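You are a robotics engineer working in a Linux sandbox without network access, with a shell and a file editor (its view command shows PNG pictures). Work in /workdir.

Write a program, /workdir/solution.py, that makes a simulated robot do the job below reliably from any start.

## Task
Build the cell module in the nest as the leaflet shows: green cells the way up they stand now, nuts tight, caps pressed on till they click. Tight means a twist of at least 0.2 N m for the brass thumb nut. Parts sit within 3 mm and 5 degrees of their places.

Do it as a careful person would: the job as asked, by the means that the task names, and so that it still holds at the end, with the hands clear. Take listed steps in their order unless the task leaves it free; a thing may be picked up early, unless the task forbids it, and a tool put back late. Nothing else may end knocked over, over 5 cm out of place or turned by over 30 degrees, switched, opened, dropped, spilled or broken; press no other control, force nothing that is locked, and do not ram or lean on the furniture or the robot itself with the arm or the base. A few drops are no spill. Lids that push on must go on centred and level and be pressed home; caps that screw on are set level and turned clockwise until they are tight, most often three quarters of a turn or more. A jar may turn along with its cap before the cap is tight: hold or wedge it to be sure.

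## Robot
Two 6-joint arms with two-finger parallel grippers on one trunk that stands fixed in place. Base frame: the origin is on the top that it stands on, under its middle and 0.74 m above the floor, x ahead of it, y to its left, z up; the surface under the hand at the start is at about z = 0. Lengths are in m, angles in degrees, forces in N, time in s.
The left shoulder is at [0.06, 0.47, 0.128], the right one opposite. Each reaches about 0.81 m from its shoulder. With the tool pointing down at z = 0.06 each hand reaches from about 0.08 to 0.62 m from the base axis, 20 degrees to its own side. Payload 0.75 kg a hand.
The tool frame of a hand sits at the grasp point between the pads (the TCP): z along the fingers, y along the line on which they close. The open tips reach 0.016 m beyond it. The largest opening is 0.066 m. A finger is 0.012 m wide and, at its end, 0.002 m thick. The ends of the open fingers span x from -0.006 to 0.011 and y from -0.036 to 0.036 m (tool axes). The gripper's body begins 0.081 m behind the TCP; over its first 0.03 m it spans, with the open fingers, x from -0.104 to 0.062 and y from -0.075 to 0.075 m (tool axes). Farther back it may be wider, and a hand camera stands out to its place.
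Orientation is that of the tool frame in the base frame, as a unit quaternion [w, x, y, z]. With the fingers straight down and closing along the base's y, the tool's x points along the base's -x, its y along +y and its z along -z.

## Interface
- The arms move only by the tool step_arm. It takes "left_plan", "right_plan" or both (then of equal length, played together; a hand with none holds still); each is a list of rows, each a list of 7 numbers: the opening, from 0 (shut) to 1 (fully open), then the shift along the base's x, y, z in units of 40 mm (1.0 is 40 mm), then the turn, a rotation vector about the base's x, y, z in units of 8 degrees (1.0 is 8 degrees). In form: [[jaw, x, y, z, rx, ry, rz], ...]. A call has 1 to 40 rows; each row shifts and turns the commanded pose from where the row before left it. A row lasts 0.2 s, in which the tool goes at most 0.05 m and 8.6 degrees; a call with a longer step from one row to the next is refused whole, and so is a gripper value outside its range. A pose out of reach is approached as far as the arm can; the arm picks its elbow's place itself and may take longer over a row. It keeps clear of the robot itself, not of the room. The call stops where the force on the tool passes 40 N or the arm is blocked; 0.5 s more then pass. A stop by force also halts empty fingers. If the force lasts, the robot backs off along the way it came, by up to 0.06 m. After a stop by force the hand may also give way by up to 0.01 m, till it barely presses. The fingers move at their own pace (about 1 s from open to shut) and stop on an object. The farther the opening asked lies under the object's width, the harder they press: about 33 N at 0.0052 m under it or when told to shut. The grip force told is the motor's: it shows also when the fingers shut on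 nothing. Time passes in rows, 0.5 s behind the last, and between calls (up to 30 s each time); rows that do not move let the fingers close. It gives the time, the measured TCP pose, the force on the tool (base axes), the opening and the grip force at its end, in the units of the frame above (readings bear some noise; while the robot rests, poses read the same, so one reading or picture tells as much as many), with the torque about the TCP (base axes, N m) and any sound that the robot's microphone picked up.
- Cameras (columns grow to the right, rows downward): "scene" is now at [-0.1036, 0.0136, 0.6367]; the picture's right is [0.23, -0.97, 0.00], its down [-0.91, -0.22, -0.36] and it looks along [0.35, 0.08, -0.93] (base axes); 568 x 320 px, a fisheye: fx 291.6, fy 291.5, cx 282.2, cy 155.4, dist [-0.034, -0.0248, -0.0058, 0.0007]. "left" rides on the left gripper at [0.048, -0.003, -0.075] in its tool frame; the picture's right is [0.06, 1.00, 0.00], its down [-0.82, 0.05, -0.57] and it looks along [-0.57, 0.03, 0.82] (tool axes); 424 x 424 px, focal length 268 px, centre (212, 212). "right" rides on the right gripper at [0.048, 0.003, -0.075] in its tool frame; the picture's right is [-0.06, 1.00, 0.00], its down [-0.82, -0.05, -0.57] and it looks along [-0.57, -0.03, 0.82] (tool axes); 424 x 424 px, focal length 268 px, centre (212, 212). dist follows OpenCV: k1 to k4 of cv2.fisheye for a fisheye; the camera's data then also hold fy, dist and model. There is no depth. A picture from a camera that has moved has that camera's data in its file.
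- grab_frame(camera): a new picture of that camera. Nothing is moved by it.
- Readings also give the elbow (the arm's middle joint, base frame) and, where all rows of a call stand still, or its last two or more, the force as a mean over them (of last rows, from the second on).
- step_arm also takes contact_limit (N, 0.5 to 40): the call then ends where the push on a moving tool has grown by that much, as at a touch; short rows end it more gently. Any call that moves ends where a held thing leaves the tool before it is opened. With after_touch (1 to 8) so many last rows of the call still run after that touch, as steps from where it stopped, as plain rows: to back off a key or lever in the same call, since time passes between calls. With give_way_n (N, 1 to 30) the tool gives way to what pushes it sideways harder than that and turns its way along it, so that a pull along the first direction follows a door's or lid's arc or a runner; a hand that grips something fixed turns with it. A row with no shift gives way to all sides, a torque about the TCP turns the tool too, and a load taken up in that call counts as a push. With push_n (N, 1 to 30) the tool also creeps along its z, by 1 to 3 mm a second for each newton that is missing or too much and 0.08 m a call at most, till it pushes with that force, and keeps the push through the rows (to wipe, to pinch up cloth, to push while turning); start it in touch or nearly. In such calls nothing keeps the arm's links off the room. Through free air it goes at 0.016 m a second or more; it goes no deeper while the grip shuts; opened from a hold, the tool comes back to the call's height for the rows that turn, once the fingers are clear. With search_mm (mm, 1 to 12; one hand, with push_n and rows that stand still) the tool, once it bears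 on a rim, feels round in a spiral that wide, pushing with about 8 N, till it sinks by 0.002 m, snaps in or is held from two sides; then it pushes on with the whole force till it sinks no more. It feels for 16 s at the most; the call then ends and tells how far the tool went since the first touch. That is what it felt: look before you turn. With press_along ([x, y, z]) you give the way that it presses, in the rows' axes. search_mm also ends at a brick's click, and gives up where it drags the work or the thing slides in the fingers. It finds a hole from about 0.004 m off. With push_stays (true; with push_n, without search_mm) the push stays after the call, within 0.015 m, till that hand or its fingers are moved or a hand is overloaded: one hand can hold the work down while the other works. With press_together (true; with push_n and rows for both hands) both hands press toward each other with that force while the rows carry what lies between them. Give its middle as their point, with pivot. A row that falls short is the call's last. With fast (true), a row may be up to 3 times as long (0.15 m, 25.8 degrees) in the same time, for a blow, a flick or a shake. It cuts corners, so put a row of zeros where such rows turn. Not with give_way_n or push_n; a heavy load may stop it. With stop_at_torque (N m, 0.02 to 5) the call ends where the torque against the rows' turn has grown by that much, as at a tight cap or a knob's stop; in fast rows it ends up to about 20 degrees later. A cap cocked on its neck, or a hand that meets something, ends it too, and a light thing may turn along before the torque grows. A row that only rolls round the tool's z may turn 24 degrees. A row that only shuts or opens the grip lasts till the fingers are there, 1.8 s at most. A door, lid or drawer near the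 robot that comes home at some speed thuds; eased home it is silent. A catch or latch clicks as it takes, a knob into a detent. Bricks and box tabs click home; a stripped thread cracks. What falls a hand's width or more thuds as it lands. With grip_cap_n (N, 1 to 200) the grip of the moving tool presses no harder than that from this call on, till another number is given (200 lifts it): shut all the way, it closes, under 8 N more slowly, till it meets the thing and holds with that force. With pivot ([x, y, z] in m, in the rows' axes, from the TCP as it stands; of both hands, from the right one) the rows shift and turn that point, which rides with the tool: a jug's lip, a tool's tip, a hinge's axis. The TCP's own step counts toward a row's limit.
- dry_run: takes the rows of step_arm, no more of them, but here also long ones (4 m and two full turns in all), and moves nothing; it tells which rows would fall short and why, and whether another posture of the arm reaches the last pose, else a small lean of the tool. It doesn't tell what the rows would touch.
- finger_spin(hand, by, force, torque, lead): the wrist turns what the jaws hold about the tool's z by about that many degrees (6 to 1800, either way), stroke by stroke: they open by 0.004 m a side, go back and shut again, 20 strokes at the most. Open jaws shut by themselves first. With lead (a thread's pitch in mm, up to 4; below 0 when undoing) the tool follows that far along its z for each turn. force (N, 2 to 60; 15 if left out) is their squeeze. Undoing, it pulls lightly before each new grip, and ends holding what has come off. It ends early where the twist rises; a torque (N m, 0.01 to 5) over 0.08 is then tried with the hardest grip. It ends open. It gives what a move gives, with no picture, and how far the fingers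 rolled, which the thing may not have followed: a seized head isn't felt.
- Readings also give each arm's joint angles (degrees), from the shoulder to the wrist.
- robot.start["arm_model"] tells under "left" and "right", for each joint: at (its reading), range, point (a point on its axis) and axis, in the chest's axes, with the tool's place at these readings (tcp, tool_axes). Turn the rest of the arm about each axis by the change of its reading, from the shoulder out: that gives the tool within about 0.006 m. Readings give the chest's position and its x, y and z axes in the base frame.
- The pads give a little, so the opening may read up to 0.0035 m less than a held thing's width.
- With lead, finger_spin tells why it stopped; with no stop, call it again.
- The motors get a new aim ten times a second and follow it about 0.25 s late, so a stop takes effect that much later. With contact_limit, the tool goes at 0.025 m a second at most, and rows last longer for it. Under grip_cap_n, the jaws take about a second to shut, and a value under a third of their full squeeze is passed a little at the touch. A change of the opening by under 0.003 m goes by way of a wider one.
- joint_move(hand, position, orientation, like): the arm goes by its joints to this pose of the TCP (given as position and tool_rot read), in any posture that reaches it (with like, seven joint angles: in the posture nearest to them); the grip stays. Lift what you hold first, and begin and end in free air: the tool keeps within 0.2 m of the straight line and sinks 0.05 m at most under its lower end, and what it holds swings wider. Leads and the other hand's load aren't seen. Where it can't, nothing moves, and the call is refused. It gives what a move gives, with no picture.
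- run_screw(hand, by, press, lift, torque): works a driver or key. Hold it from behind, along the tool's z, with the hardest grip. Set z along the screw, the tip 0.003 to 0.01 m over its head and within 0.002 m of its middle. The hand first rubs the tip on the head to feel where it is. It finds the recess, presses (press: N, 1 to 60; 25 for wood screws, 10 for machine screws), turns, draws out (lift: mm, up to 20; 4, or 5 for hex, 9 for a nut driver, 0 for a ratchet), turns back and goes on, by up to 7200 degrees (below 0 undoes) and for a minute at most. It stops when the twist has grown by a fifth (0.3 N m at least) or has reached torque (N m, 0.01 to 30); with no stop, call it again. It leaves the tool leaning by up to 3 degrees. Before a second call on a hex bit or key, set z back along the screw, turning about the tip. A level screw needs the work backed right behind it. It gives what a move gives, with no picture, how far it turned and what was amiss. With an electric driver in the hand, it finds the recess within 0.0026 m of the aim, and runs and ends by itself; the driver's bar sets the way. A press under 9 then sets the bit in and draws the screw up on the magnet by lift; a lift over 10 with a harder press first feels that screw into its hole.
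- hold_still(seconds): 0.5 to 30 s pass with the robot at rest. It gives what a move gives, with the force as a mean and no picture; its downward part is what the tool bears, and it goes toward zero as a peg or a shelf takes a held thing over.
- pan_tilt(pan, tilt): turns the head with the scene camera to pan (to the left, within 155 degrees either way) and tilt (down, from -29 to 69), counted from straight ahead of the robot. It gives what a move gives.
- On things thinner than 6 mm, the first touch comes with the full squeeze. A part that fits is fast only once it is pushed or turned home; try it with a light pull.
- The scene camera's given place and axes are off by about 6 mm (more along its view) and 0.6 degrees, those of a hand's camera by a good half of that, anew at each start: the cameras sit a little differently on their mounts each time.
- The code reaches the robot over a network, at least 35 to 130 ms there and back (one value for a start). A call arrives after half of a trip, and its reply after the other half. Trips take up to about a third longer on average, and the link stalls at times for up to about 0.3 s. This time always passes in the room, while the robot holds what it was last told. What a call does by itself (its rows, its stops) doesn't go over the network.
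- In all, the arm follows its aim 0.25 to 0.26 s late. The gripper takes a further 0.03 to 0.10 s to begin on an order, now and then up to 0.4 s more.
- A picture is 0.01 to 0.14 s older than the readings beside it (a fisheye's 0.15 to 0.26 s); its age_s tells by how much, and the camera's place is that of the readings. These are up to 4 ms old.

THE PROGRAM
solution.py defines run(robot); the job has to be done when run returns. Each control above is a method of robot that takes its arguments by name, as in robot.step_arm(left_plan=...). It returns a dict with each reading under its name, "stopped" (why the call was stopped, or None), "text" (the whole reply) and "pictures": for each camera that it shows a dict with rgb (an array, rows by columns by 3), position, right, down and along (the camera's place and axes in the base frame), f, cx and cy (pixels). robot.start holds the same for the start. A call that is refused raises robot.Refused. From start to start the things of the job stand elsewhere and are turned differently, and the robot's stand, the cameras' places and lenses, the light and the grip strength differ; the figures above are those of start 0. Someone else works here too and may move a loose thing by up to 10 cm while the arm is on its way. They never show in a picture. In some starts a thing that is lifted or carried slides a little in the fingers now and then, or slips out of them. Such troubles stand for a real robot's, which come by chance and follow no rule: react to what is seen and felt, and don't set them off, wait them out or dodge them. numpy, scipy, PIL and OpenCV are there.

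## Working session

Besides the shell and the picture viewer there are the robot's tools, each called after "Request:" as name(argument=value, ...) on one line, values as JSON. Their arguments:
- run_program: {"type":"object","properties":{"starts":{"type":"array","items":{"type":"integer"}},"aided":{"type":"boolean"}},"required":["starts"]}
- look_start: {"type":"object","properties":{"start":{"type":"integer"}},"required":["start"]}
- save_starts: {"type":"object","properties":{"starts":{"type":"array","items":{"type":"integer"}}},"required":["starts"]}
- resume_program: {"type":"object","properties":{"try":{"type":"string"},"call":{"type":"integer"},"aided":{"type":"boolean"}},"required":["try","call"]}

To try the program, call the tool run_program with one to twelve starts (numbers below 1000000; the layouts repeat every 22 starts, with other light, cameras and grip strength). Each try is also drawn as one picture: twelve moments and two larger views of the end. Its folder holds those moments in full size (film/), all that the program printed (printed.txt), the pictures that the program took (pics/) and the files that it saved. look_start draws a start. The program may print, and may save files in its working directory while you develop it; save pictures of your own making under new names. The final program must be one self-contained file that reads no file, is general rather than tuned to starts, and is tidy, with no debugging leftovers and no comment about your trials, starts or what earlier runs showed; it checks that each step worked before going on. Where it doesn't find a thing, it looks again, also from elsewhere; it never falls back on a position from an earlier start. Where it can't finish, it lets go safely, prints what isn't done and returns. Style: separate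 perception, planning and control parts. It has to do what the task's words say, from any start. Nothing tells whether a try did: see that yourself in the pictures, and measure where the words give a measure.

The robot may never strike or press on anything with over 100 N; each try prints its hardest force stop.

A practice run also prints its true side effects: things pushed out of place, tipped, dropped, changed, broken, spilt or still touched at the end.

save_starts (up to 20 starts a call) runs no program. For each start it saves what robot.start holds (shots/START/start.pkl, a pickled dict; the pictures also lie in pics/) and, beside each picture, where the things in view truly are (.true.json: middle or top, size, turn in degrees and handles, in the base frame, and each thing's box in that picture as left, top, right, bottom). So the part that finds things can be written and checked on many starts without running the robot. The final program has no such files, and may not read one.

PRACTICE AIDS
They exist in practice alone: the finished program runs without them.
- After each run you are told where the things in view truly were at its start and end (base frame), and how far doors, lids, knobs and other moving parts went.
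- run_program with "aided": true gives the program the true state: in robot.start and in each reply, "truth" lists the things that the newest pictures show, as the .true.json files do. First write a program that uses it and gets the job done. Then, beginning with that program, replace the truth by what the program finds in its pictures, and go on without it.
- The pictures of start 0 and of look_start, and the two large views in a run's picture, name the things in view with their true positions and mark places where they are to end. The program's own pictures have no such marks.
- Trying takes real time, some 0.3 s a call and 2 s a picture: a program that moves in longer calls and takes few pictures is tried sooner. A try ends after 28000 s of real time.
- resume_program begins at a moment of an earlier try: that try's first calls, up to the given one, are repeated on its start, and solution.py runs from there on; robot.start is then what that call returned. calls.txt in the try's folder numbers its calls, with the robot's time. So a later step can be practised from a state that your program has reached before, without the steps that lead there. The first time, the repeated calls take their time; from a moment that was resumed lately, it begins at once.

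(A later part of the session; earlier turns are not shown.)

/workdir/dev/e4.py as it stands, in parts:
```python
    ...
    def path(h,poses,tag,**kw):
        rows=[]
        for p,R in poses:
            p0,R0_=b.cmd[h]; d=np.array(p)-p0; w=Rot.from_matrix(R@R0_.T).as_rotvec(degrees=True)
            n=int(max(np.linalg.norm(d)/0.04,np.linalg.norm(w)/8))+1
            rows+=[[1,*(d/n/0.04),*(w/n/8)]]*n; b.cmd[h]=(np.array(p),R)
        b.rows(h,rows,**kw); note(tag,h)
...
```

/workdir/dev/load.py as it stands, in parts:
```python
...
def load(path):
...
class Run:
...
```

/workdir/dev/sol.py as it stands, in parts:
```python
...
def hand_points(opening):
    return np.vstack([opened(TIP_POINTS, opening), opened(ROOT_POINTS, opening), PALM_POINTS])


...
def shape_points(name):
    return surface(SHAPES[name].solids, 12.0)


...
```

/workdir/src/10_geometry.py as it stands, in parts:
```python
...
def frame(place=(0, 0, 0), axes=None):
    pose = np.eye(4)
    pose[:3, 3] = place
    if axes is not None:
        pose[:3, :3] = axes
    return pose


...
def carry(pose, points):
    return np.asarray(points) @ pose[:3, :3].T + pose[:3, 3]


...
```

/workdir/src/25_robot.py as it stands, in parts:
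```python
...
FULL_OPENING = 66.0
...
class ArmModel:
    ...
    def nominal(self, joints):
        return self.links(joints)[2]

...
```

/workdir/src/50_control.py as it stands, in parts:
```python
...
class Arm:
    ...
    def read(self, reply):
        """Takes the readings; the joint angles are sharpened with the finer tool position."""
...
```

```bash
cd /workdir && cat src/50_control.py src/60_job.py dev/trace.py dev/x_ins.py dev/dbg.py dev/load.py build.py dev/sh.py
```

```text
# ======================================================================================
# Control: the arms
# ======================================================================================

ROW_SHIFT, ROW_TURN, MOST_ROWS = 40.0, 8.0, 40

# By how much a joint's command must lead it, against friction and sag, to move it forwards or
# backwards. The shoulder's backward lead grows with the tool's distance.
FORWARD_LEAD = np.array([0.1, -0.32, -0.12, 0.15, 0.12, 0.15])
BACKWARD_LEAD = np.array([-0.1, 0, -0.72, -0.15, -0.22, -0.15])
BACKWARD_LEAD_PER_MM = np.array([0, -0.0032, 0, 0, 0, 0])


class Arm:
    """One arm. It is told true tool poses, and turns them into commands for its soft joints."""

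    def __init__(self, rig, hand):
        self.rig, self.hand, self.model = rig, hand, ArmModel(hand)
        self.read(rig.robot.start)
        self.command, self.jaw = self.joints, 1.0
        self.model.mount = inverse(self.model.nominal(self.joints)) @ camera_pose(rig.robot.start["pictures"][hand])
        self.correction = np.eye(4)

    def read(self, reply):
        """Takes the readings; the joint angles are sharpened with the finer tool position."""
        joints = np.delete(reply[self.hand + "_joint angles"], 2)
        axes = Rotation.from_quat(np.roll(reply[self.hand + "_tool_rot"], -1)).as_matrix()
        tool = frame(1000 * np.array(reply[self.hand + "_position"]), axes)
        weights = np.array([10, 10, 10, 30, 30, 30.0])
        rows = np.vstack([self.model.jacobian(joints) * weights[:, None], 35 * np.eye(6)])
        misses = np.append(step_between(self.model.nominal(joints), tool) * weights, np.zeros(6))
        self.joints = joints + np.linalg.lstsq(rows, misses, rcond=None)[0]
        self.opening = 1000 * reply[self.hand + "_width"]
        self.force = np.array(reply[self.hand + "_wrist_force"])

    @property
    def pose(self):
        return self.correction @ self.model.tool(self.joints)

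    def joints_for(self, pose):
        return self.model.joints(inverse(self.correction) @ pose)

    def swing(self, joints):
        """Lets the robot find its own way to these joint angles; the command is then known exactly."""
        target = self.model.nominal(joints)
        quaternion = np.roll(Rotation.from_matrix(target[:3, :3]).as_quat(), 1)
        reply = self.rig.call("joint_move", hand=self.hand, position=(target[:3, 3] / 1000).tolist(),
                              orientation=quaternion.tolist(), like=np.insert(joints, 2, 0).tolist())
        self.command = joints
        return reply

    def run(self, commands, **options):
        """One row for each command. After a stop, the command lies where the tool got to."""
        for first in range(0, len(commands), MOST_ROWS):
            batch = np.array([self.command, *commands[first:first + MOST_ROWS]])
            aims = [self.model.nominal(command) for command in batch]
            steps = [step_between(a, b) / np.repeat([ROW_SHIFT, ROW_TURN], 3) for a, b in zip(aims, aims[1:])]
            plan = {self.hand + "_plan": [[self.jaw, *step.tolist()] for step in steps]}
            reply = self.rig.call("step_arm", **plan, **options)
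            self.command = batch[-1]
            if reply["stopped"]:
                between = np.vstack([np.linspace(a, b, 30) for a, b in zip(batch, batch[1:])])
                here = self.model.nominal(self.joints)
                self.command = min(between, key=lambda command: length(step_between(here, self.model.nominal(command))))
                break
        return reply

    def lead_for(self, start, end, lead):
        """The lead that takes the joints from start to end, given the lead that they have."""
        travel, radius = end - start, length(self.model.nominal(end)[:2, 3] - self.model.shoulder[:2])
        usual = np.where(travel > 0, FORWARD_LEAD, BACKWARD_LEAD + radius * BACKWARD_LEAD_PER_MM)
        least = np.where(travel > 0, np.maximum(lead, usual), np.minimum(lead, usual))
        wanted = least + 0.7 * ramp(np.abs(travel), 0.2, 0.8) * (usual - least)
        return lead + ramp(np.abs(travel), 0.02, 0.08) * (wanted - lead)

    def follow(self, legs, **options):
        """Follows legs of joint angles."""
        joints, lead, commands = self.joints, np.clip(self.command - self.joints, -2.2, 1.0), []
        for leg in legs:
            wanted = self.lead_for(joints, leg[-1], lead)
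            shares = ramp(np.arange(1, len(leg) + 1), 0, min(2, len(leg) / 2))
            commands += list(leg + lead + shares[:, None] * (wanted - lead))
            joints, lead = leg[-1], wanted
        return self.run(commands, **options)

    def glide(self, pose, stride=14.0, **options):
        """Goes to a pose in a straight line, by so many millimetres a row."""
        start = self.pose
        step = step_between(start, pose)
        count = max(2, math.ceil(max(length(step[:3]) / stride, length(step[3:]) / LEG_TURN)))
        return self.follow([self.joints_for(np.array([nudged(start, step * k / count) for k in range(1, count + 1)]))], **options)

    def set_fingers(self, opening):
        self.jaw = min(1.0, opening / FULL_OPENING)
        return self.run([self.command])

    def look(self):
        picture = self.rig.robot.grab_frame(camera=self.hand)["pictures"][self.hand]
        return View(picture, self.rig.bodies(self), self.model, self.joints, self.opening)


class Rig:
    """The robot: both arms and the head."""

    def __init__(self, robot):
        self.robot = robot
        self.arms = [Arm(self, hand) for hand in HANDS]
        self.models = [arm.model for arm in self.arms]

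    def call(self, control, **arguments):
        reply = getattr(self.robot, control)(**arguments)
        for arm in self.arms:
            arm.read(reply)
        return reply

    def look(self):
        return View(self.robot.grab_frame(camera="scene")["pictures"]["scene"], self.bodies())

    def bodies(self, but=None):
        return [part for arm in self.arms if arm is not but for part in arm.model.body(arm.joints, arm.opening)]


# ======================================================================================
# Control: the job
# ======================================================================================

# Where the left hand looks from: x, y, z, heading, pitch and roll. The right hand mirrors it.
SURVEY = ((220, 120, 270, 0, -30, 0), (240, 200, 190, -35, 5, 25), (340, 160, 160, -70, 25, -20),
          (260, 130, 200, -95, 10, 20), (140, 200, 220, -90, -30, 0), (150, 140, 240, -175, -15, 0),
          (220, 360, 270, -120, -30, 0), (380, 280, 270, -170, -30, 0), (380, 40, 270, -170, -30, 0),
          (460, 200, 270, 90, -30, 0), (380, 440, 270, 150, -30, 0), (400, 400, 270, 30, -10, 0))
PARKED = (260, 470, 260, 0, 0, 0)


def mirrored(side, x, y, z, heading, pitch, roll):
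    return frame((x, side * y, z), tool_axes(side * heading, pitch, side * roll))


class Seat:
    """A place in the module: the part's pose in the frame of what bears it, the height above
    that pose at which it first meets something, and the height at which it is let go."""

    def __init__(self, name, bearer, pose, mouth, release, most_lean):
        self.name, self.bearer, self.pose = name, bearer, pose
        self.mouth, self.release, self.most_lean = mouth, release, most_lean


PLATE_Z, BAR_Z = STUD_SHOULDER, STUD_SHOULDER + PLATE_TOP
BAR_X = STUD_X - BAR_STUD_X
SEATS = [Seat("carrier", "nest", level(0, 0, NEST_FLOOR), NEST_TOP - NEST_FLOOR, 0, 45),
         *(Seat("cell", "carrier", level(x, y, POCKET_FLOOR), CARRIER_TOP - POCKET_FLOOR, 15, 50) for x, y in POCKETS),
         Seat("plate", "carrier", level(0, 0, PLATE_Z), STUD_TOP - PLATE_Z, 0, 45),
         Seat("copper bar", "carrier", level(-BAR_X, 0, BAR_Z, 180), STUD_TOP - BAR_Z, 0, 40),
         Seat("aluminium bar", "carrier", level(BAR_X, 0, BAR_Z), STUD_TOP - BAR_Z, 0, 40),
         *(Seat("nut", "carrier", level(x, 0, BAR_Z + BAR_TOP), STUD_TOP - BAR_Z - BAR_TOP, 0, 3) for x in (-STUD_X, STUD_X)),
         *(Seat(name, "carrier", level(side * (BAR_X + POST_X), 0, BAR_Z + POST_FOOT), POST_TOP - POST_FOOT, 0, 35)
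           for name, side in (("black cap", -1), ("red cap", 1)))]


class Builder:
    """Does the job."""

    def __init__(self, robot):
        self.rig, self.bench = Rig(robot), Bench()

    def park(self, arm):
        arm.swing(arm.model.joints(mirrored(arm.model.side, *PARKED)))

    def tour(self, arm, stations):
        views = []
        for station in stations:
            arm.swing(arm.model.joints(mirrored(arm.model.side, *station)))
            arm.set_fingers(FULL_OPENING)
            views.append(arm.look())
        self.park(arm)
        return views

    def survey(self):
        for arm in self.rig.arms:
            self.park(arm)
        self.rig.call("pan_tilt", pan=0, tilt=62)
        self.rig.call("hold_still", seconds=0.5)
        overview = self.rig.look()
        self.bench.find_nest(overview)
        views = [view for arm in self.rig.arms for view in self.tour(arm, SURVEY)]
        self.bench.calibrate(views, self.rig.models)
        adjust([overview], [sliding(mark, 0.01, 0.01) for mark in self.bench.named("nest", "rest")], [], (4, 3, 2, 2),
               view_spread=SCENE_SPREAD)
        self.bench.take_stock([overview, *views])
        self.bench.recalibrate(views, self.rig.models)

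    def travel(self, arm, pose, load=None):
        """Takes an arm through free air to a pose, once the other arm is out of the way."""
        for other in self.rig.arms:
            parked = mirrored(other.model.side, *PARKED)
            if other is not arm and length(step_between(other.pose, parked)) > 30:
                self.go(other, parked)
        return self.go(arm, pose, load)

    def go(self, arm, pose, load=None):
        arm.correction = np.eye(4)
        points = hand_points(max(arm.opening, arm.jaw * FULL_OPENING))
        if load:
            points = np.vstack([points, carry(load.in_hand, shape_points(load.name))])
        legs = plan_way(arm.model, arm.joints, arm.joints_for(pose), Terrain(self.bench.without(load)), points)
        return arm.follow(legs)

    def hover(self, pose, opening, thing, carried):
        points = hand_points(opening)
        if carried:
            points = np.vstack([points, carry(thing.in_hand, shape_points(thing.name))])
        return Terrain(self.bench.without(thing) if carried else self.bench.things, pose[:3, 3]).hover(pose, points)

    def pick(self, move):
        arm, thing = self.rig.arms[move.arm], move.thing
        thing.pose = move.start
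        arm.jaw = min(1.0, (move.opening + 10) / FULL_OPENING)
        above = self.hover(thing.pose @ move.grip, move.opening, thing, False)
        rise = above[2, 3] - (thing.pose @ move.grip)[2, 3]
        self.travel(arm, shifted(above, -0.6 * rise * above[:3, 2] * (1, 1, 0)))
        if not self.bench.confirm(thing, [arm.look()]):
            return False
        grasp = thing.pose @ move.grip
        arm.jaw = move.opening / FULL_OPENING
        arm.glide(shifted(grasp, Z * rise))
        arm.glide(shifted(grasp, Z * min(rise - 10, 24)))
        arm.glide(shifted(grasp, Z * 5), 10)
        arm.glide(grasp)
        arm.set_fingers(0)
        offset = inverse(arm.pose) @ grasp
        thing.in_hand = frame(offset[:3, 3] * (1, 0, 1), turn(turn_vector(offset[:3, :3]) * Y)) @ inverse(move.grip)
        arm.glide(self.hover(arm.pose, move.width, thing, True))
        return abs(arm.opening - move.width + 1.5) < 3.5

    def sight(self, arm, thing):
        """Looks at the thing in the hand and at the module below it."""
        view = arm.look()
        thing.in_hand, share = self.bench.find_held(view, thing, thing.in_hand)
        self.bench.find_module(view)
        arm.correction = view.tool @ inverse(arm.model.tool(arm.joints))
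        thing.pose = view.tool @ thing.in_hand
        return view, share

    def goal_of(self, seat):
        return self.bench.named(seat.bearer)[0].pose @ seat.pose

    def aim(self, thing, seat, like):
        """The tool pose that has the thing in its seat, turned like a given pose of it."""
        goal = self.goal_of(seat)
        if thing.name in ROUND:
            upright = turn_onto(like[:3, 2], goal[:3, 2] * np.sign(like[2, 2])) @ like[:3, :3]
            goal = about_middle(thing.name, carry(goal, thing.shape.centre), upright)
        else:
            goal = min(likenesses(thing.name, goal), key=lambda pose: length(step_between(pose, like)))
        return goal @ inverse(thing.in_hand)
import pickle, time, os, traceback, base64, zlib
np.set_printoptions(precision=2, suppress=True, linewidth=200)
_LOG=open('log.txt','w'); _T0=time.process_time()
def log(*a):
    print('[%d]'%Recorder.n,*a,file=_LOG,flush=True)
class Recorder:
    n=0; truth=[]
    def __init__(s, robot):
        s._r = robot; s.start = robot.start; s.Refused = robot.Refused; s._f = open('rec.pkl', 'wb'); s._put(('start', {}, s._strip(robot.start)))
    def _strip(s,r):
        r=dict(r)
        if 'pictures' in r: r['pictures']={c:{k:v for k,v in p.items() if k!='rgb'} for c,p in r['pictures'].items()}
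        return r
    def _put(s, x): pickle.dump(x, s._f); s._f.flush()
    def __getattr__(s, name):
        def f(**kw):
            try: r = getattr(s._r, name)(**kw)
            except s.Refused as e: Recorder.n+=REFUSED_COUNTS; s._put((name, kw, str(e))); log('REFUSED',name,e); raise
            Recorder.n += 1; s._put((name, kw, s._strip(r))); Recorder.last=r
            if r.get('truth'): Recorder.truth=r['truth']
            if name!='grab_frame':
                head=r['text'].split('clock:')[0].strip(); extra=[l for l in r['text'].split('clock:')[-1].split('\n')[1:] if not l.startswith(('left_','right_','chest','head','left joints','right joints'))]
                if r['stopped'] or head not in('','taken') or extra: log('  >>',name,str(r['stopped'])[:90],'|',head,extra)
            return r
        return f
REFUSED_COUNTS=0
def state(b):
    th=b.bench.things[len(STANDS):]
    return dict(n=Recorder.n,things=[(t.name,{k:v for k,v in vars(t).items() if k not in('name','shape')}) for t in th],module={k:th.index(t) for k,t in b.bench.module.items()},
        arms=[dict(errors=a.model.errors,mount=a.model.mount,command=a.command,jaw=a.jaw,correction=a.correction,joints=a.joints,opening=a.opening) for a in b.rig.arms])
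def checkpoint(b,tag=''):
    pickle.dump(state(b),open('cp%d.pkl'%Recorder.n,'wb')); log('CHECKPOINT',tag,'cpu %.0f'%(time.process_time()-_T0))
def restore(robot,st):
    eye=dict(position=[0,0,0],right=[1,0,0],down=[0,1,0],along=[0,0,1])
    robot.start={**robot.start,'pictures':{h:eye for h in HANDS}}
    b=Builder(robot); Recorder.n=st['n']; th=[]
    for n,d in st['things']: t=make(n,d['pose']); vars(t).update(d); th.append(t)
    b.bench.things+=th; b.bench.module={i:th[k] for i,k in st['module'].items()}
    for a,d in zip(b.rig.arms,st['arms']):
        a.model.errors=d['errors']; a.model.mount=d['mount']; a.command=d['command']; a.jaw=d['jaw']; a.correction=d['correction']
    return b
def bgr(v,g=0.8): return (np.clip(v.image[...,::-1]*0.62,0,1)**g*255).astype(np.uint8)
def snap(tag,v,things,scene=()):
    S=2; im=cv2.resize(bgr(v),None,fx=S,fy=S,interpolation=cv2.INTER_CUBIC)
    c,_=cv2.findContours(cv2.resize((~v.clear).astype(np.uint8),None,fx=S,fy=S,interpolation=cv2.INTER_NEAREST),cv2.RETR_LIST,cv2.CHAIN_APPROX_SIMPLE); cv2.drawContours(im,c,-1,(255,255,0),1)
    if things:
        t,px,n=v.edges_in_sight(edge_table(things,True),Obstacles([*things,*scene])); m,s=v.find_edges(px,n,t[:,HUE].astype(int),2)
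        for p,a,b in zip(px,m,s): cv2.circle(im,tuple(np.round((p+.5)*S-.5).astype(int).tolist()),1,(255,0,255) if abs(a)<1 and b>.02 else (0,0,255),-1)
    cv2.imwrite('o%04d_%s.jpg'%(Recorder.n,tag),im[::-1,::-1] if v.model else im,[cv2.IMWRITE_JPEG_QUALITY,88])
def P(p): return '%s %s'%(p[:3,3].round(1),turn_vector(p[:3,:3]).round(1))
HELD=[]
def sight(b,arm,t,seat,m,tag):
    g0=t.in_hand; v,share=b.sight(arm,t); aim=b.aim(t,seat,m.end); HELD.append((Recorder.n,t.name,g0,t.in_hand))
    snap(tag,v.between_fingers(),[t,*b.bench.named('nest','rest'),*b.bench.module.values()],[v.fingers,*b.bench.things])
    log(tag,'%.2f'%share,'moved',step_between(g0,t.in_hand),'slack',v.slack,'off',step_between(aim@t.in_hand,t.pose)); return aim
def trial(b,k):
    seat=SEATS[k]; goal=shifted(b.goal_of(seat),Z*seat.release)
    m=plan_move(b.bench,b.bench.loose(seat.name),goal,b.rig.models,seat.most_lean); arm=b.rig.arms[m.arm]; t=m.thing
    log('PLAN',seat.name,arm.hand,'%.2f'%m.cost,m.final,P(m.start),'lean %.0f'%angle_between((m.end@m.grip)[:3,2],-Z),m.opening,m.release)
    if not m.final: return False
    ok=b.pick(m); log('picked',ok,'%.2f'%t.score,arm.opening,step_between(inverse(m.grip),t.in_hand))
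    if not ok: return False
    aim=b.aim(t,seat,m.end)
    b.travel(arm,b.hover(shifted(aim,Z*seat.mouth),m.width,t,True),t)
    aim=sight(b,arm,t,seat,m,'hover')
    for attempt in range(3):
        arm.glide(shifted(aim,Z*(seat.mouth+15)))
        aim=sight(b,arm,t,seat,m,'near')
        for up in (8,5,4):
            arm.glide(shifted(aim,Z*(seat.mouth+up))); e=step_between(aim@t.in_hand,arm.pose@t.in_hand); log('  off',e,arm.force)
            if length(e[:2])<0.8: break
        arm.glide(shifted(aim,Z*(seat.release-2)),3,contact_limit=16); e=step_between(aim@t.in_hand,arm.pose@t.in_hand); log('  down',e,arm.force)
        aim=sight(b,arm,t,seat,m,'in'); e=step_between(aim@t.in_hand,t.pose)
        if e[2]<seat.mouth-6 and length(e[:2])<2.5: break
    else: return False
    arm.set_fingers(m.release)
    arm.glide(b.hover(arm.pose,m.release,t,False)); arm.swing(arm.joints); arm.set_fingers(66)
    t.pose=b.goal_of(seat)
    v=arm.look(); b.bench.module[k]=t; b.bench.find_module(v); p=t.pose; u=t.at(p); fit([v],[Guess(u,(1,1,3,.1,.1,1))],b.bench.without(t),(12,8,5,3,2,2)); log('after',step_between(p,u.pose),credibility([v],[u],b.bench.without(t))); snap('after',v,[t],b.bench.things)
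    return True
def run(robot):
    robot=Recorder(robot)
    if STATE: b=restore(robot,STATE)
    else: b=Builder(robot); b.survey(); log('missing',b.bench.missing())
    while len(b.bench.module)<13:
        checkpoint(b)
        if not trial(b,len(b.bench.module)): break
    checkpoint(b); pickle.dump(HELD,open('held.pkl','wb'))
import sys; sys.path.insert(0,'/workdir/dev')
from sol import *
import pickle,time
np.set_printoptions(precision=2,suppress=True,linewidth=200)
def bgr(v,g=0.8): return (np.clip(v.image[...,::-1]*0.62,0,1)**g*255).astype(np.uint8)
def overlay(v,things,scene=(),S=2,g=0.8,rot=True,mask=True,reach=2.5):
    im=cv2.resize(bgr(v,g),None,fx=S,fy=S,interpolation=cv2.INTER_CUBIC)
    if mask:
        c,_=cv2.findContours(cv2.resize((~v.clear).astype(np.uint8),None,fx=S,fy=S,interpolation=cv2.INTER_NEAREST),cv2.RETR_LIST,cv2.CHAIN_APPROX_SIMPLE); cv2.drawContours(im,c,-1,(255,255,0),1)
    if things:
        t,px,n=v.edges_in_sight(edge_table(things),Obstacles([*things,*scene])); m,s=v.find_edges(px,n,t[:,HUE].astype(int),reach)
        for p,a,b in zip(px,m,s): cv2.circle(im,tuple(np.round((p+.5)*S-.5).astype(int).tolist()),1,(255,0,255) if abs(a)<1 and b>.02 else (0,0,255),-1)
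    return im[::-1,::-1].copy() if rot and v.model else im
def sheet(ims,cols,out='/workdir/tmp/m.png',labels=None):
    H=max(i.shape[0] for i in ims); W=max(i.shape[1] for i in ims)
    ims=[cv2.cvtColor(i,cv2.COLOR_GRAY2BGR) if i.ndim==2 else i for i in ims]
    ims=[cv2.copyMakeBorder(i,0,H-i.shape[0],0,W-i.shape[1],0) for i in ims]
    if labels is not None:
        for i,l in zip(ims,labels): cv2.putText(i,str(l),(4,14),0,0.5,(0,255,255),1)
    while len(ims)%cols: ims.append(np.zeros_like(ims[0]))
    cv2.imwrite(out,np.vstack([np.hstack(ims[i:i+cols]) for i in range(0,len(ims),cols)]))

def zoom(v,things,scene=(),half=60,size=240,g=0.7,P=None,dots=True):
    P=things[0].centre if P is None else P
    c=v.project(P); d=(P-v.eye)@v.pose[:3,2]; s=size/2/(half*v.matrix[0,0]/d); sg=-1 if v.model else 1
    M=np.array([[sg*s,0,size/2-sg*s*c[0]],[0,sg*s,size/2-sg*s*c[1]]])
    im=bgr(v,g); im[~v.clear]=im[~v.clear]//2+np.uint8([40,20,0]); im=cv2.warpAffine(im,M,(size,size),flags=cv2.INTER_CUBIC)
    if things and dots:
        t,px,n=v.edges_in_sight(edge_table(things),Obstacles([*things,*scene])); m,st=v.find_edges(px,n,t[:,HUE].astype(int),2)
        for p,a,b in zip(px@M[:,:2].T+M[:,2],m,st): cv2.circle(im,tuple(np.round(p).astype(int).tolist()),1,(255,0,255) if abs(a)<.9 and b>.02 else (0,0,255),-1)
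    return im
def plot(series,xr,yr,title='',size=(300,220),lines=False):
    W,H=size; im=np.full((H,W,3),255,np.uint8)
    P=lambda x,y:(int(round((x-xr[0])/(xr[1]-xr[0])*(W-1))),int(round((yr[1]-y)/(yr[1]-yr[0])*(H-1))))
    def ticks(r):
        s=10**np.floor(np.log10((r[1]-r[0])/2.5)); s*= 1 if (r[1]-r[0])/s<=8 else 2 if (r[1]-r[0])/s<=16 else 5
        return np.arange(np.ceil(r[0]/s),np.floor(r[1]/s)+1)*s
    for x in ticks(xr): cv2.line(im,P(x,yr[0]),P(x,yr[1]),(120,)*3 if abs(x)<1e-9 else (220,)*3); cv2.putText(im,'%g'%round(x,4),(P(x,0)[0]+1,H-2),0,.33,(0,0,0))
    for y in ticks(yr): cv2.line(im,P(xr[0],y),P(xr[1],y),(120,)*3 if abs(y)<1e-9 else (220,)*3); cv2.putText(im,'%g'%round(y,4),(1,P(0,y)[1]-1),0,.33,(0,0,0))
    C={'r':(0,0,255),'b':(255,0,0),'g':(0,160,0),'k':(0,0,0),'m':(255,0,255),'c':(200,200,0)}
    for x,y,c in series:
        pts=[P(a,b) for a,b in zip(x,y)]
        for p in pts: cv2.circle(im,p,1 if lines else 2,C[c],-1)
        if lines: cv2.polylines(im,[np.int32(pts)],False,C[c])
    cv2.putText(im,title,(40,12),0,.42,(0,0,0)); cv2.rectangle(im,(0,0),(W-1,H-1),(0,0,0)); return im
from dbg import *
import glob
def records(path):
    out=[]
    with open(path+'/rec.pkl','rb') as f:
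        while True:
            try: n,k,r=pickle.load(f)
            except EOFError: break
            if isinstance(r,dict):
                for p in r.get('pictures',{}).values(): p['rgb']=cv2.imdecode(np.frombuffer(p.pop('png'),np.uint8),1)
            out.append((n,k,r))
    return out
class Dummy: pass
def survey_dir(s): return glob.glob('/workdir/runs/00[89]_start%d'%s)[0]
def load(path):
    if isinstance(path,int): path=survey_dir(path)
    rec=records(path); d=Dummy(); d.start=rec[0][2]; rig=Rig(d); views=[]; truth=[]
    for n,k,r in rec:
        if not isinstance(r,dict): continue
        for t in r.get('truth') or []:
            truth=[u for u in truth if not(u['name']==t['name'] and ('green' not in t['name'] or np.hypot(*np.subtract(u['centre'],t['centre'])[:2])<0.008))]+[t]
        if n=='grab_frame':
            c=k['camera']; p=r['pictures'][c]
            if c=='scene': v=View(p,rig.bodies())
            else: a=rig.arms[HANDS.index(c)]; v=View(p,rig.bodies(a),a.model,a.joints,a.opening)
            v.cam=c; v.rgb=p['rgb']; v.arm_joints={h:a.joints for h,a in zip(HANDS,rig.arms)}; views.append(v)
        elif 'clock' in r:
            for a in rig.arms: a.read(r)
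    return rig,views,truth
def loadcal(s):
    rig,views,truth=load(s)
    fx,err=pickle.load(open('/workdir/tmp/cal%d.pkl'%s,'rb'))
    for h,a in zip(HANDS,rig.arms): a.model.errors=err[h]
    for v in views: v.update()
    return rig,views,truth,{k:make(k,p) for k,p in fx.items()}
def quickcal(rig,views,fx):
    things=list(fx.values()); rest=fx['rest']; alld=[]
    for hand,arm in zip(HANDS,rig.arms):
        hv=[v for v in views[:21] if v.cam==hand]
        order=[v for v in hv if len(v.edges_in_sight(edge_table([rest]),Obstacles([]))[1])>25]
        adjust(order,[sliding(rest,.1,.1)],[],(60,50,40,30,20,15,10,7,5,3),models=[arm.model]); alld+=order
    r=adjust(alld,[sliding(t,5,1) for t in things],things,(4,3,3,2,2),models=[a.model for a in rig.arms])
    for v in views: v.update()
    return r
def onplane(v,o,a,b,ar,br,S=4,grid=10,g=0.6,lab=20):
    """picture on plane o+a*u+b*w, u in ar (to the right), w in br (downwards)"""
    n,m=int((ar[1]-ar[0])*S),int((br[1]-br[0])*S); o2=o+a*ar[0]+b*br[0]
    H=v.matrix@inverse(v.pose)[:3]@np.array([[*a/S,0],[*b/S,0],[*o2,1]]).T
    im=cv2.warpPerspective(bgr(v,g),H,(n,m),flags=cv2.INTER_CUBIC|cv2.WARP_INVERSE_MAP); ov=im.copy()
    for u in range(int(np.ceil(ar[0]/grid)*grid),int(ar[1]),grid):
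        x=int(round((u-ar[0])*S)); cv2.line(ov,(x,0),(x,m),(0,255,255) if u else (0,0,255),1)
        if u%lab==0: cv2.putText(im,str(u),(x+1,m-3),0,.35,(0,0,255),1)
    for w in range(int(np.ceil(br[0]/grid)*grid),int(br[1]),grid):
        y=int(round((w-br[0])*S)); cv2.line(ov,(0,y),(n,y),(0,255,255) if w else (0,0,255),1)
        if w%lab==0: cv2.putText(im,str(w),(1,y-1),0,.35,(0,0,255),1)
    return cv2.addWeighted(im,.75,ov,.25,0)
def loadbench(s):
    th,err=pickle.load(open('/workdir/tmp/found%d.pkl'%s,'rb')); b=Bench(); b.things+=[make(n,p) for n,p in th]
    models=[ArmModel(h) for h in HANDS]
    for m,e in zip(models,err): m.errors=e
    return b,models
class Run:
    def __init__(s,name):
        s.dir='/workdir/runs/'+name; s.rec=[]
        with open(s.dir+'/rec.pkl','rb') as f:
            while True:
                try: s.rec.append(pickle.load(f))
                except EOFError: break
        s.rec=[r for r in s.rec if isinstance(r[2],dict)]
        s.cps=sorted(int(os.path.basename(f)[2:-4]) for f in glob.glob(s.dir+'/cp*.pkl'))
        s.base=0 if 'pictures' in s.rec[0][2] and s.rec[0][2]['clock']<0.5 else s.cps[0]
    def state(s,n,after=False):
        k=min(c for c in s.cps if c>=n) if after else max([c for c in s.cps if c<=n],default=s.cps[0])
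        st=pickle.load(open(s.dir+'/cp%d.pkl'%k,'rb')); d=Dummy()
        eye=dict(position=[0,0,0],right=[1,0,0],down=[0,1,0],along=[0,0,1])
        d.start={**[r[2] for r in s.rec[:n-s.base+1] if 'clock' in r[2]][-1],'pictures':{h:eye for h in HANDS}}
        b=Builder(d); th=[]
        for nm,dd in st['things']: t=make(nm,dd['pose']); vars(t).update(dd); th.append(t)
        b.bench.things+=th
        b.bench.module={i:th[k] for i,k in st['module'].items()} if isinstance(st['module'],dict) else [th[k] for k in st['module']]
        for a,dd in zip(b.rig.arms,st['arms']): a.model.errors=dd['errors']; a.model.mount=dd['mount']
        return b
    def view(s,n,b=None):
        b=b or s.state(n); name,k,r=s.rec[n-s.base]; c=k['camera']; p=dict(r['pictures'][c])
        last=[r[2] for r in s.rec[:n-s.base+1] if 'clock' in r[2]][-1]
        for a in b.rig.arms: a.read(last)
        num=sum(1 for r in s.rec[:n-s.base+1] if r[0]=='grab_frame')
        files=sorted((f for f in glob.glob(s.dir+'/pics/*.png') if not os.path.basename(f).startswith('000')),key=lambda f:int(os.path.basename(f).split('_')[0]))
        p['rgb']=cv2.imread(files[num-1])[...,::-1]; assert c in files[num-1]
        if c=='scene': v=View(p,b.rig.bodies())
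        else: a=b.rig.arms[HANDS.index(c)]; v=View(p,b.rig.bodies(a),a.model,a.joints,a.opening); v.arm=a
        v.cam=c; v.rgb=p['rgb']; return v
    def grabs(s): return [i+s.base for i,r in enumerate(s.rec) if r[0]=='grab_frame']
import os
import sys,glob,base64
parts=[open(f).read() for f in sorted(glob.glob('/workdir/src/[0-9]*.py'))]
src=''.join(parts).rstrip()+'\n'
open('/workdir/dev/sol.py','w').write(src)
extra=''.join('\n\n'+open('/workdir/dev/'+f).read() for f in sys.argv[1:] if f.endswith('.py'))
cp=[f for f in sys.argv[1:] if f.endswith('.pkl')]
if extra: extra+='\nSTATE=%s\n'%('pickle.loads(base64.b64decode(%r))'%base64.b64encode(open(cp[0],'rb').read()) if cp else None)
if 'lib' not in sys.argv: open('/workdir/solution.py','w').write(src+extra)
import sys,cv2,numpy as np,glob,os
from dbg import sheet
# sh.py dir size cols patterns...
d,size,cols=sys.argv[1],int(sys.argv[2]),int(sys.argv[3]); fs=[f for p in sys.argv[4:] for f in sorted(glob.glob('/workdir/runs/%s/%s'%(d,p)))]
ims=[cv2.imread(f) for f in fs]
ims=[i[::-1,::-1] if 'pics' in f and 'scene' not in f else i for i,f in zip(ims,fs)]
sheet([cv2.resize(i,(size,size*i.shape[0]//i.shape[1]),interpolation=cv2.INTER_AREA if size<i.shape[1] else cv2.INTER_CUBIC) for i in ims],cols,labels=[os.path.basename(f) for f in fs])
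```

```bash
cd /workdir && ls runs/016_start6 runs/016_start1 runs/016_start6/pics | head -120; cat runs/016_start6/printed.txt | tail -30; cd dev; python sh.py 016_start1 560 3 'o011[4-9]*' 'o012*' 
```

```text
runs/016_start1:
calls.txt
cp101.pkl
cp127.pkl
cp156.pkl
cp79.pkl
film
film.png
held.pkl
log.txt
o0089_hover.jpg
o0091_near.jpg
o0096_in.jpg
o0101_after.jpg
o0112_hover.jpg
o0114_near.jpg
o0117_in.jpg
o0119_near.jpg
o0122_in.jpg
o0127_after.jpg
o0137_hover.jpg
o0139_near.jpg
o0142_in.jpg
o0144_near.jpg
o0149_in.jpg
o0151_near.jpg
o0156_in.jpg
pics
printed.txt
rec.pkl
solution.py

runs/016_start6:
calls.txt
cp79.pkl
cp87.pkl
film
film.png
held.pkl
log.txt
pics
printed.txt
rec.pkl
solution.py

runs/016_start6/pics:
000_left.json
000_left.png
000_right.json
000_right.png
000_scene.json
000_scene.png
006_scene.json
006_scene.png
009_left.json
009_left.png
013_left.json
013_left.png
016_left.json
016_left.png
020_left.json
020_left.png
023_left.json
023_left.png
027_left.json
027_left.png
030_left.json
030_left.png
034_left.json
034_left.png
037_left.json
037_left.png
041_left.json
041_left.png
044_left.json
044_left.png
048_left.json
048_left.png
052_right.json
052_right.png
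056_right.json
056_right.png
060_right.json
060_right.png
063_right.json
063_right.png
067_right.json
067_right.png
070_right.json
070_right.png
073_right.json
073_right.png
077_right.json
077_right.png
080_right.json
080_right.png
084_right.json
084_right.png
087_right.json
087_right.png
091_right.json
091_right.png
095_right.json
095_right.png
```

View /workdir/tmp/m.png

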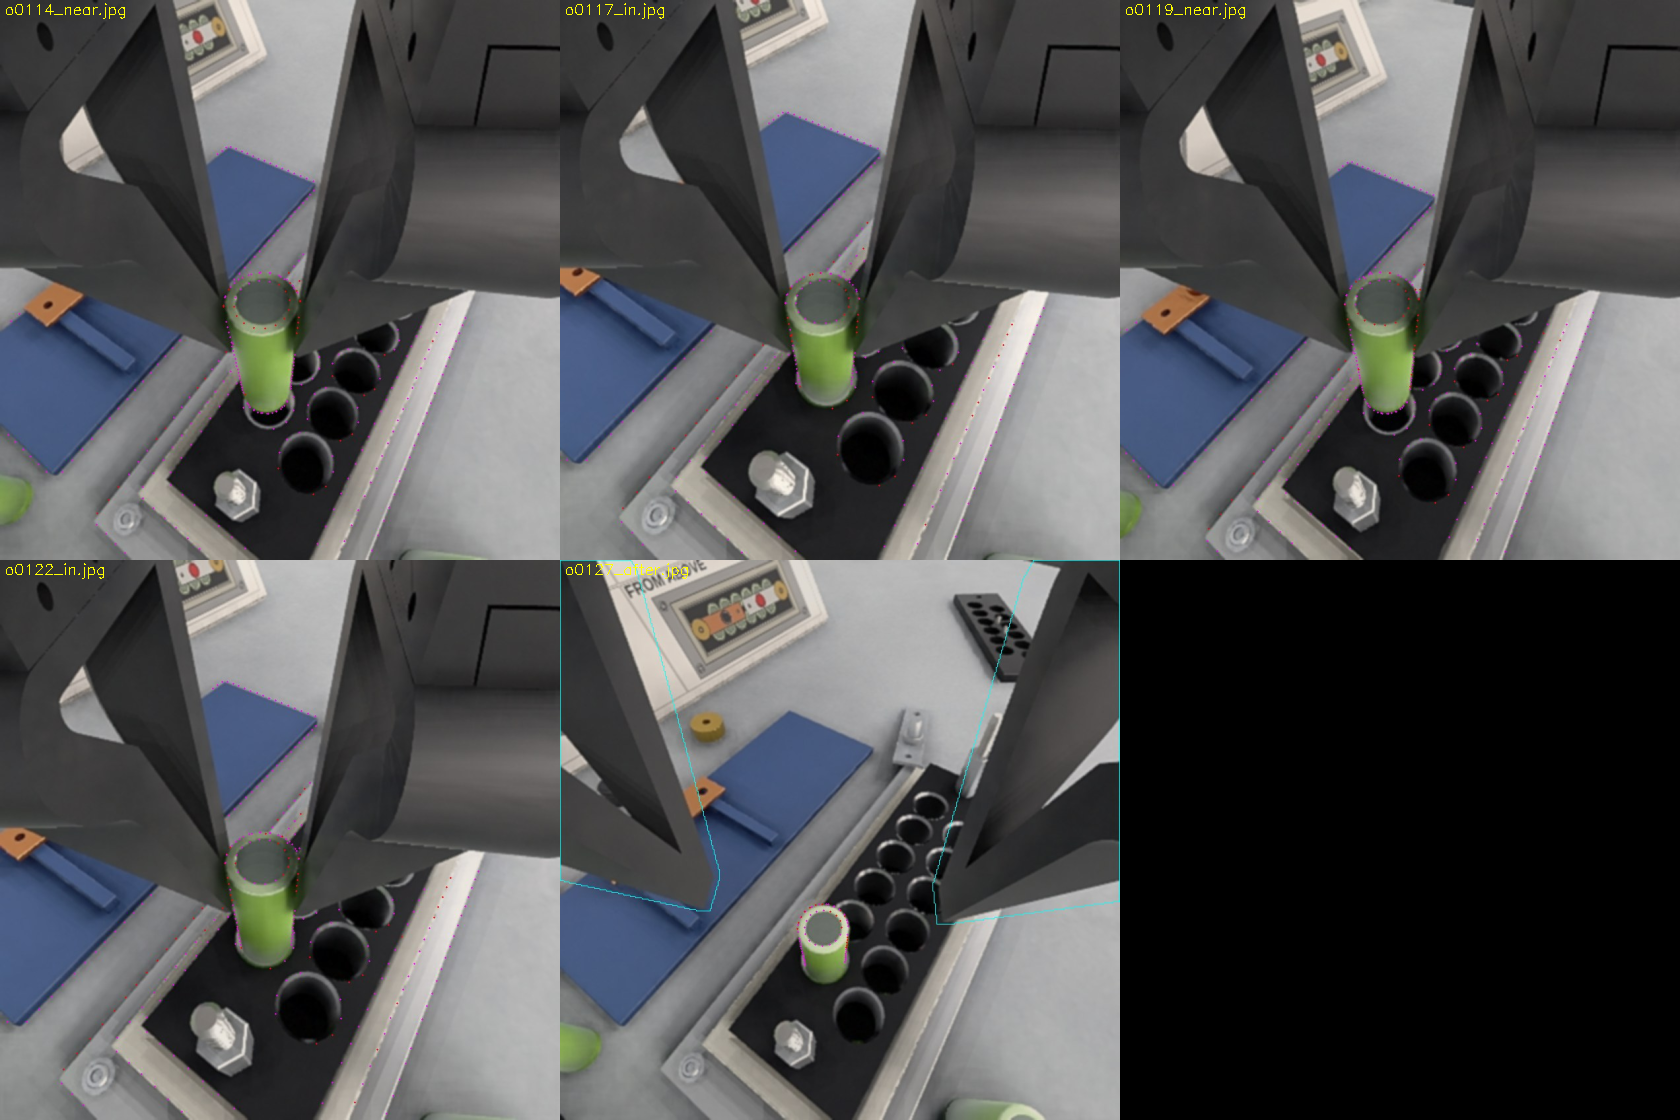

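```bash
cd /workdir && python - <<'E'
import re
s=open('src/50_control.py').read()
s=s.replace('''class Arm:
    """One arm.''','''class Setback(Exception):
    """A step went wrong. The thing named with it, if any, has to be looked for again."""

    def __init__(self, reason, thing=None):
        super().__init__(reason)
        self.thing = thing


class Load:
    """A thing in the fingers: its pose in the tool's frame, and the opening that holds it."""

    def __init__(self, thing, in_hand, opening):
        self.thing, self.in_hand, self.opening = thing, in_hand, opening


class Arm:
    """One arm.''')
s=s.replace('''        self.command, self.jaw = self.joints, 1.0
''','''        self.command, self.command_known, self.jaw, self.load = self.joints, False, 1.0, None
''')
s=s.replace('''    def swing(self, joints):''','''    def points(self, opening=None):
        """Points on the hand and on its load, in the tool's frame."""
        points = hand_points(opening or max(self.opening, self.jaw * FULL_OPENING))
        if self.load:
            return np.vstack([points, carry(self.load.in_hand, shape_points(self.load.thing.name))])
        return points

    def call(self, control, **arguments):
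        """Calls the robot, and keeps track of the load."""
        reply = self.rig.call(control, **arguments)
        if self.load:
            thing = self.load.thing
            thing.pose = self.pose @ self.load.in_hand
            if self.opening < self.load.opening - 4:
                self.load, self.command_known = None, False
                raise Setback(f"the {thing.name} slipped out of the fingers", thing)
        return reply

    def swing(self, joints):''')
s=s.replace('''        reply = self.rig.call("joint_move", hand=self.hand, position=(target[:3, 3] / 1000).tolist(),
                              orientation=quaternion.tolist(), like=np.insert(joints, 2, 0).tolist())
        self.command = joints
        return reply
''','''        self.call("joint_move", hand=self.hand, position=(target[:3, 3] / 1000).tolist(),
                  orientation=quaternion.tolist(), like=np.insert(joints, 2, 0).tolist())
        self.command, self.command_known = joints, True

    def collect(self):
        """In free air, makes sure of the command again after a stop."""
        if not self.command_known:
            self.swing(self.joints + STANDING_LEAD)
''')
s=s.replace('''            reply = self.rig.call("step_arm", **plan, **options)
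            self.command = batch[-1]
            if reply["stopped"]:
                between''','''            self.command = self.joints
            reply = self.call("step_arm", **plan, **options)
            self.command = batch[-1]
            if "push_n" in options:
                self.command, self.command_known = self.joints, False
            elif reply["stopped"]:
                between''')
s=s.replace('''model.nominal(command))))
                break
''','''model.nominal(command))))
                self.command_known = False
            if reply["stopped"]:
                break
''')
s=s.replace('''BACKWARD_LEAD_PER_MM = np.array([0, -0.0032, 0, 0, 0, 0])
''','''BACKWARD_LEAD_PER_MM = np.array([0, -0.0032, 0, 0, 0, 0])
STANDING_LEAD = np.array([0, -0.8, -0.4, 0, 0, 0])
''')
open('src/50_control.py','w').write(s)
E
git init -q 2>/dev/null; cat > .gitignore <<'E'
runs
shots
tmp
pics
start0
__pycache__
E
git add -A >/dev/null; git -c user.name=x -c user.email=x@x commit -qm "state before job flow" ; git log --oneline | head -3
python - <<'E'
import sys; sys.path.insert(0,'/workdir/dev')
from load import *
r=Run('016_start6')
print(r.rec[87][2]['text'])
print(r.rec[86][2]['text'][:900])
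E
```

```text
clock: 118.5
left_position: [0.2597, 0.4701, 0.2574]
left_tool_rot: [-0.006, 0.0, 1.0, 0.0]
left_wrist_force: [-1.1, -0.1, -1.0]
left_torque: [0.0, -0.13, 0.0]
left_width: 0.0661
left_grip_force: 0.1
left_joint angles: [0.0, -29.4, 0.0, 112.0, 0.0, 98.1, -0.1]
left_elbow: [-0.039, 0.4713, 0.4204]
right_position: [0.2172, -0.2411, 0.0784]
right_tool_rot: [0.031, -0.232, 0.972, 0.005]
right_wrist_force: [-1.3, -1.2, -1.6]
right_torque: [0.27, -0.08, -0.04]
right_width: 0.0
right_grip_force: 21.0
right_joint angles: [57.0, -9.2, 0.0, 130.5, -2.5, 55.7, 31.5]
right_elbow: [0.066, -0.4611, 0.4355]
right joints allow a turn about the tool's z of: [140.0, -200.0]
chest position: [0.0001, -0.0, 0.128]
chest axes: [[1.0, 0.0, 0.0], [0.0, 1.0, 0.0], [0.0, 0.0, 1.0]]
head pan, tilt: [0.1, 62.0]
stopped in row 4 (right hand): the held thing left the tool; the commanded pose is now the measured one
clock: 116.1
left_position: [0.2597, 0.4701, 0.2574]
left_tool_rot: [-0.006, 0.0, 1.0, 0.0]
left_wrist_force: [-1.6, 0.1, -0.9]
left_mean force: [-1.24, -0.06, -1.26]
left_torque: [0.01, -0.11, -0.03]
left_width: 0.0661
left_grip_force: 0.0
left_joint angles: [0.0, -29.4, 0.0, 112.0, 0.0, 98.1, -0.1]
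left_elbow: [-0.039, 0.4713, 0.4204]
right_position: [0.2165, -0.2404, 0.0331]
right_tool_rot: [0.03, -0.232, 0.972, 0.006]
right_wrist_force: [-2.7, -4.2, 3.6]
right_mean force: [-1.07, -2.3, 5.08]
right_torque: [0.42, -0.27, 0.06]
right_width: 0.0575
right_grip_force: 28.7
right_joint angles: [57.0, -3.3, 0.0, 134.7, -2.5, 45.6, 31.8]
right_elbow: [0.0795, -0.4324, 0.4337]
right joints allow a turn about the tool's z of: [140.0, -200.0]
chest position: [0.0001, -0.0, 0.128]
chest axes: [[1.0, 0.0, 0.0], [0.0, 1.0, 0.0], [0.0, 0.0, 1.0]]
head pan, tilt: [0.1, 62.0]bash: git: command not found
bash: git: command not found
bash: git: command not found
```

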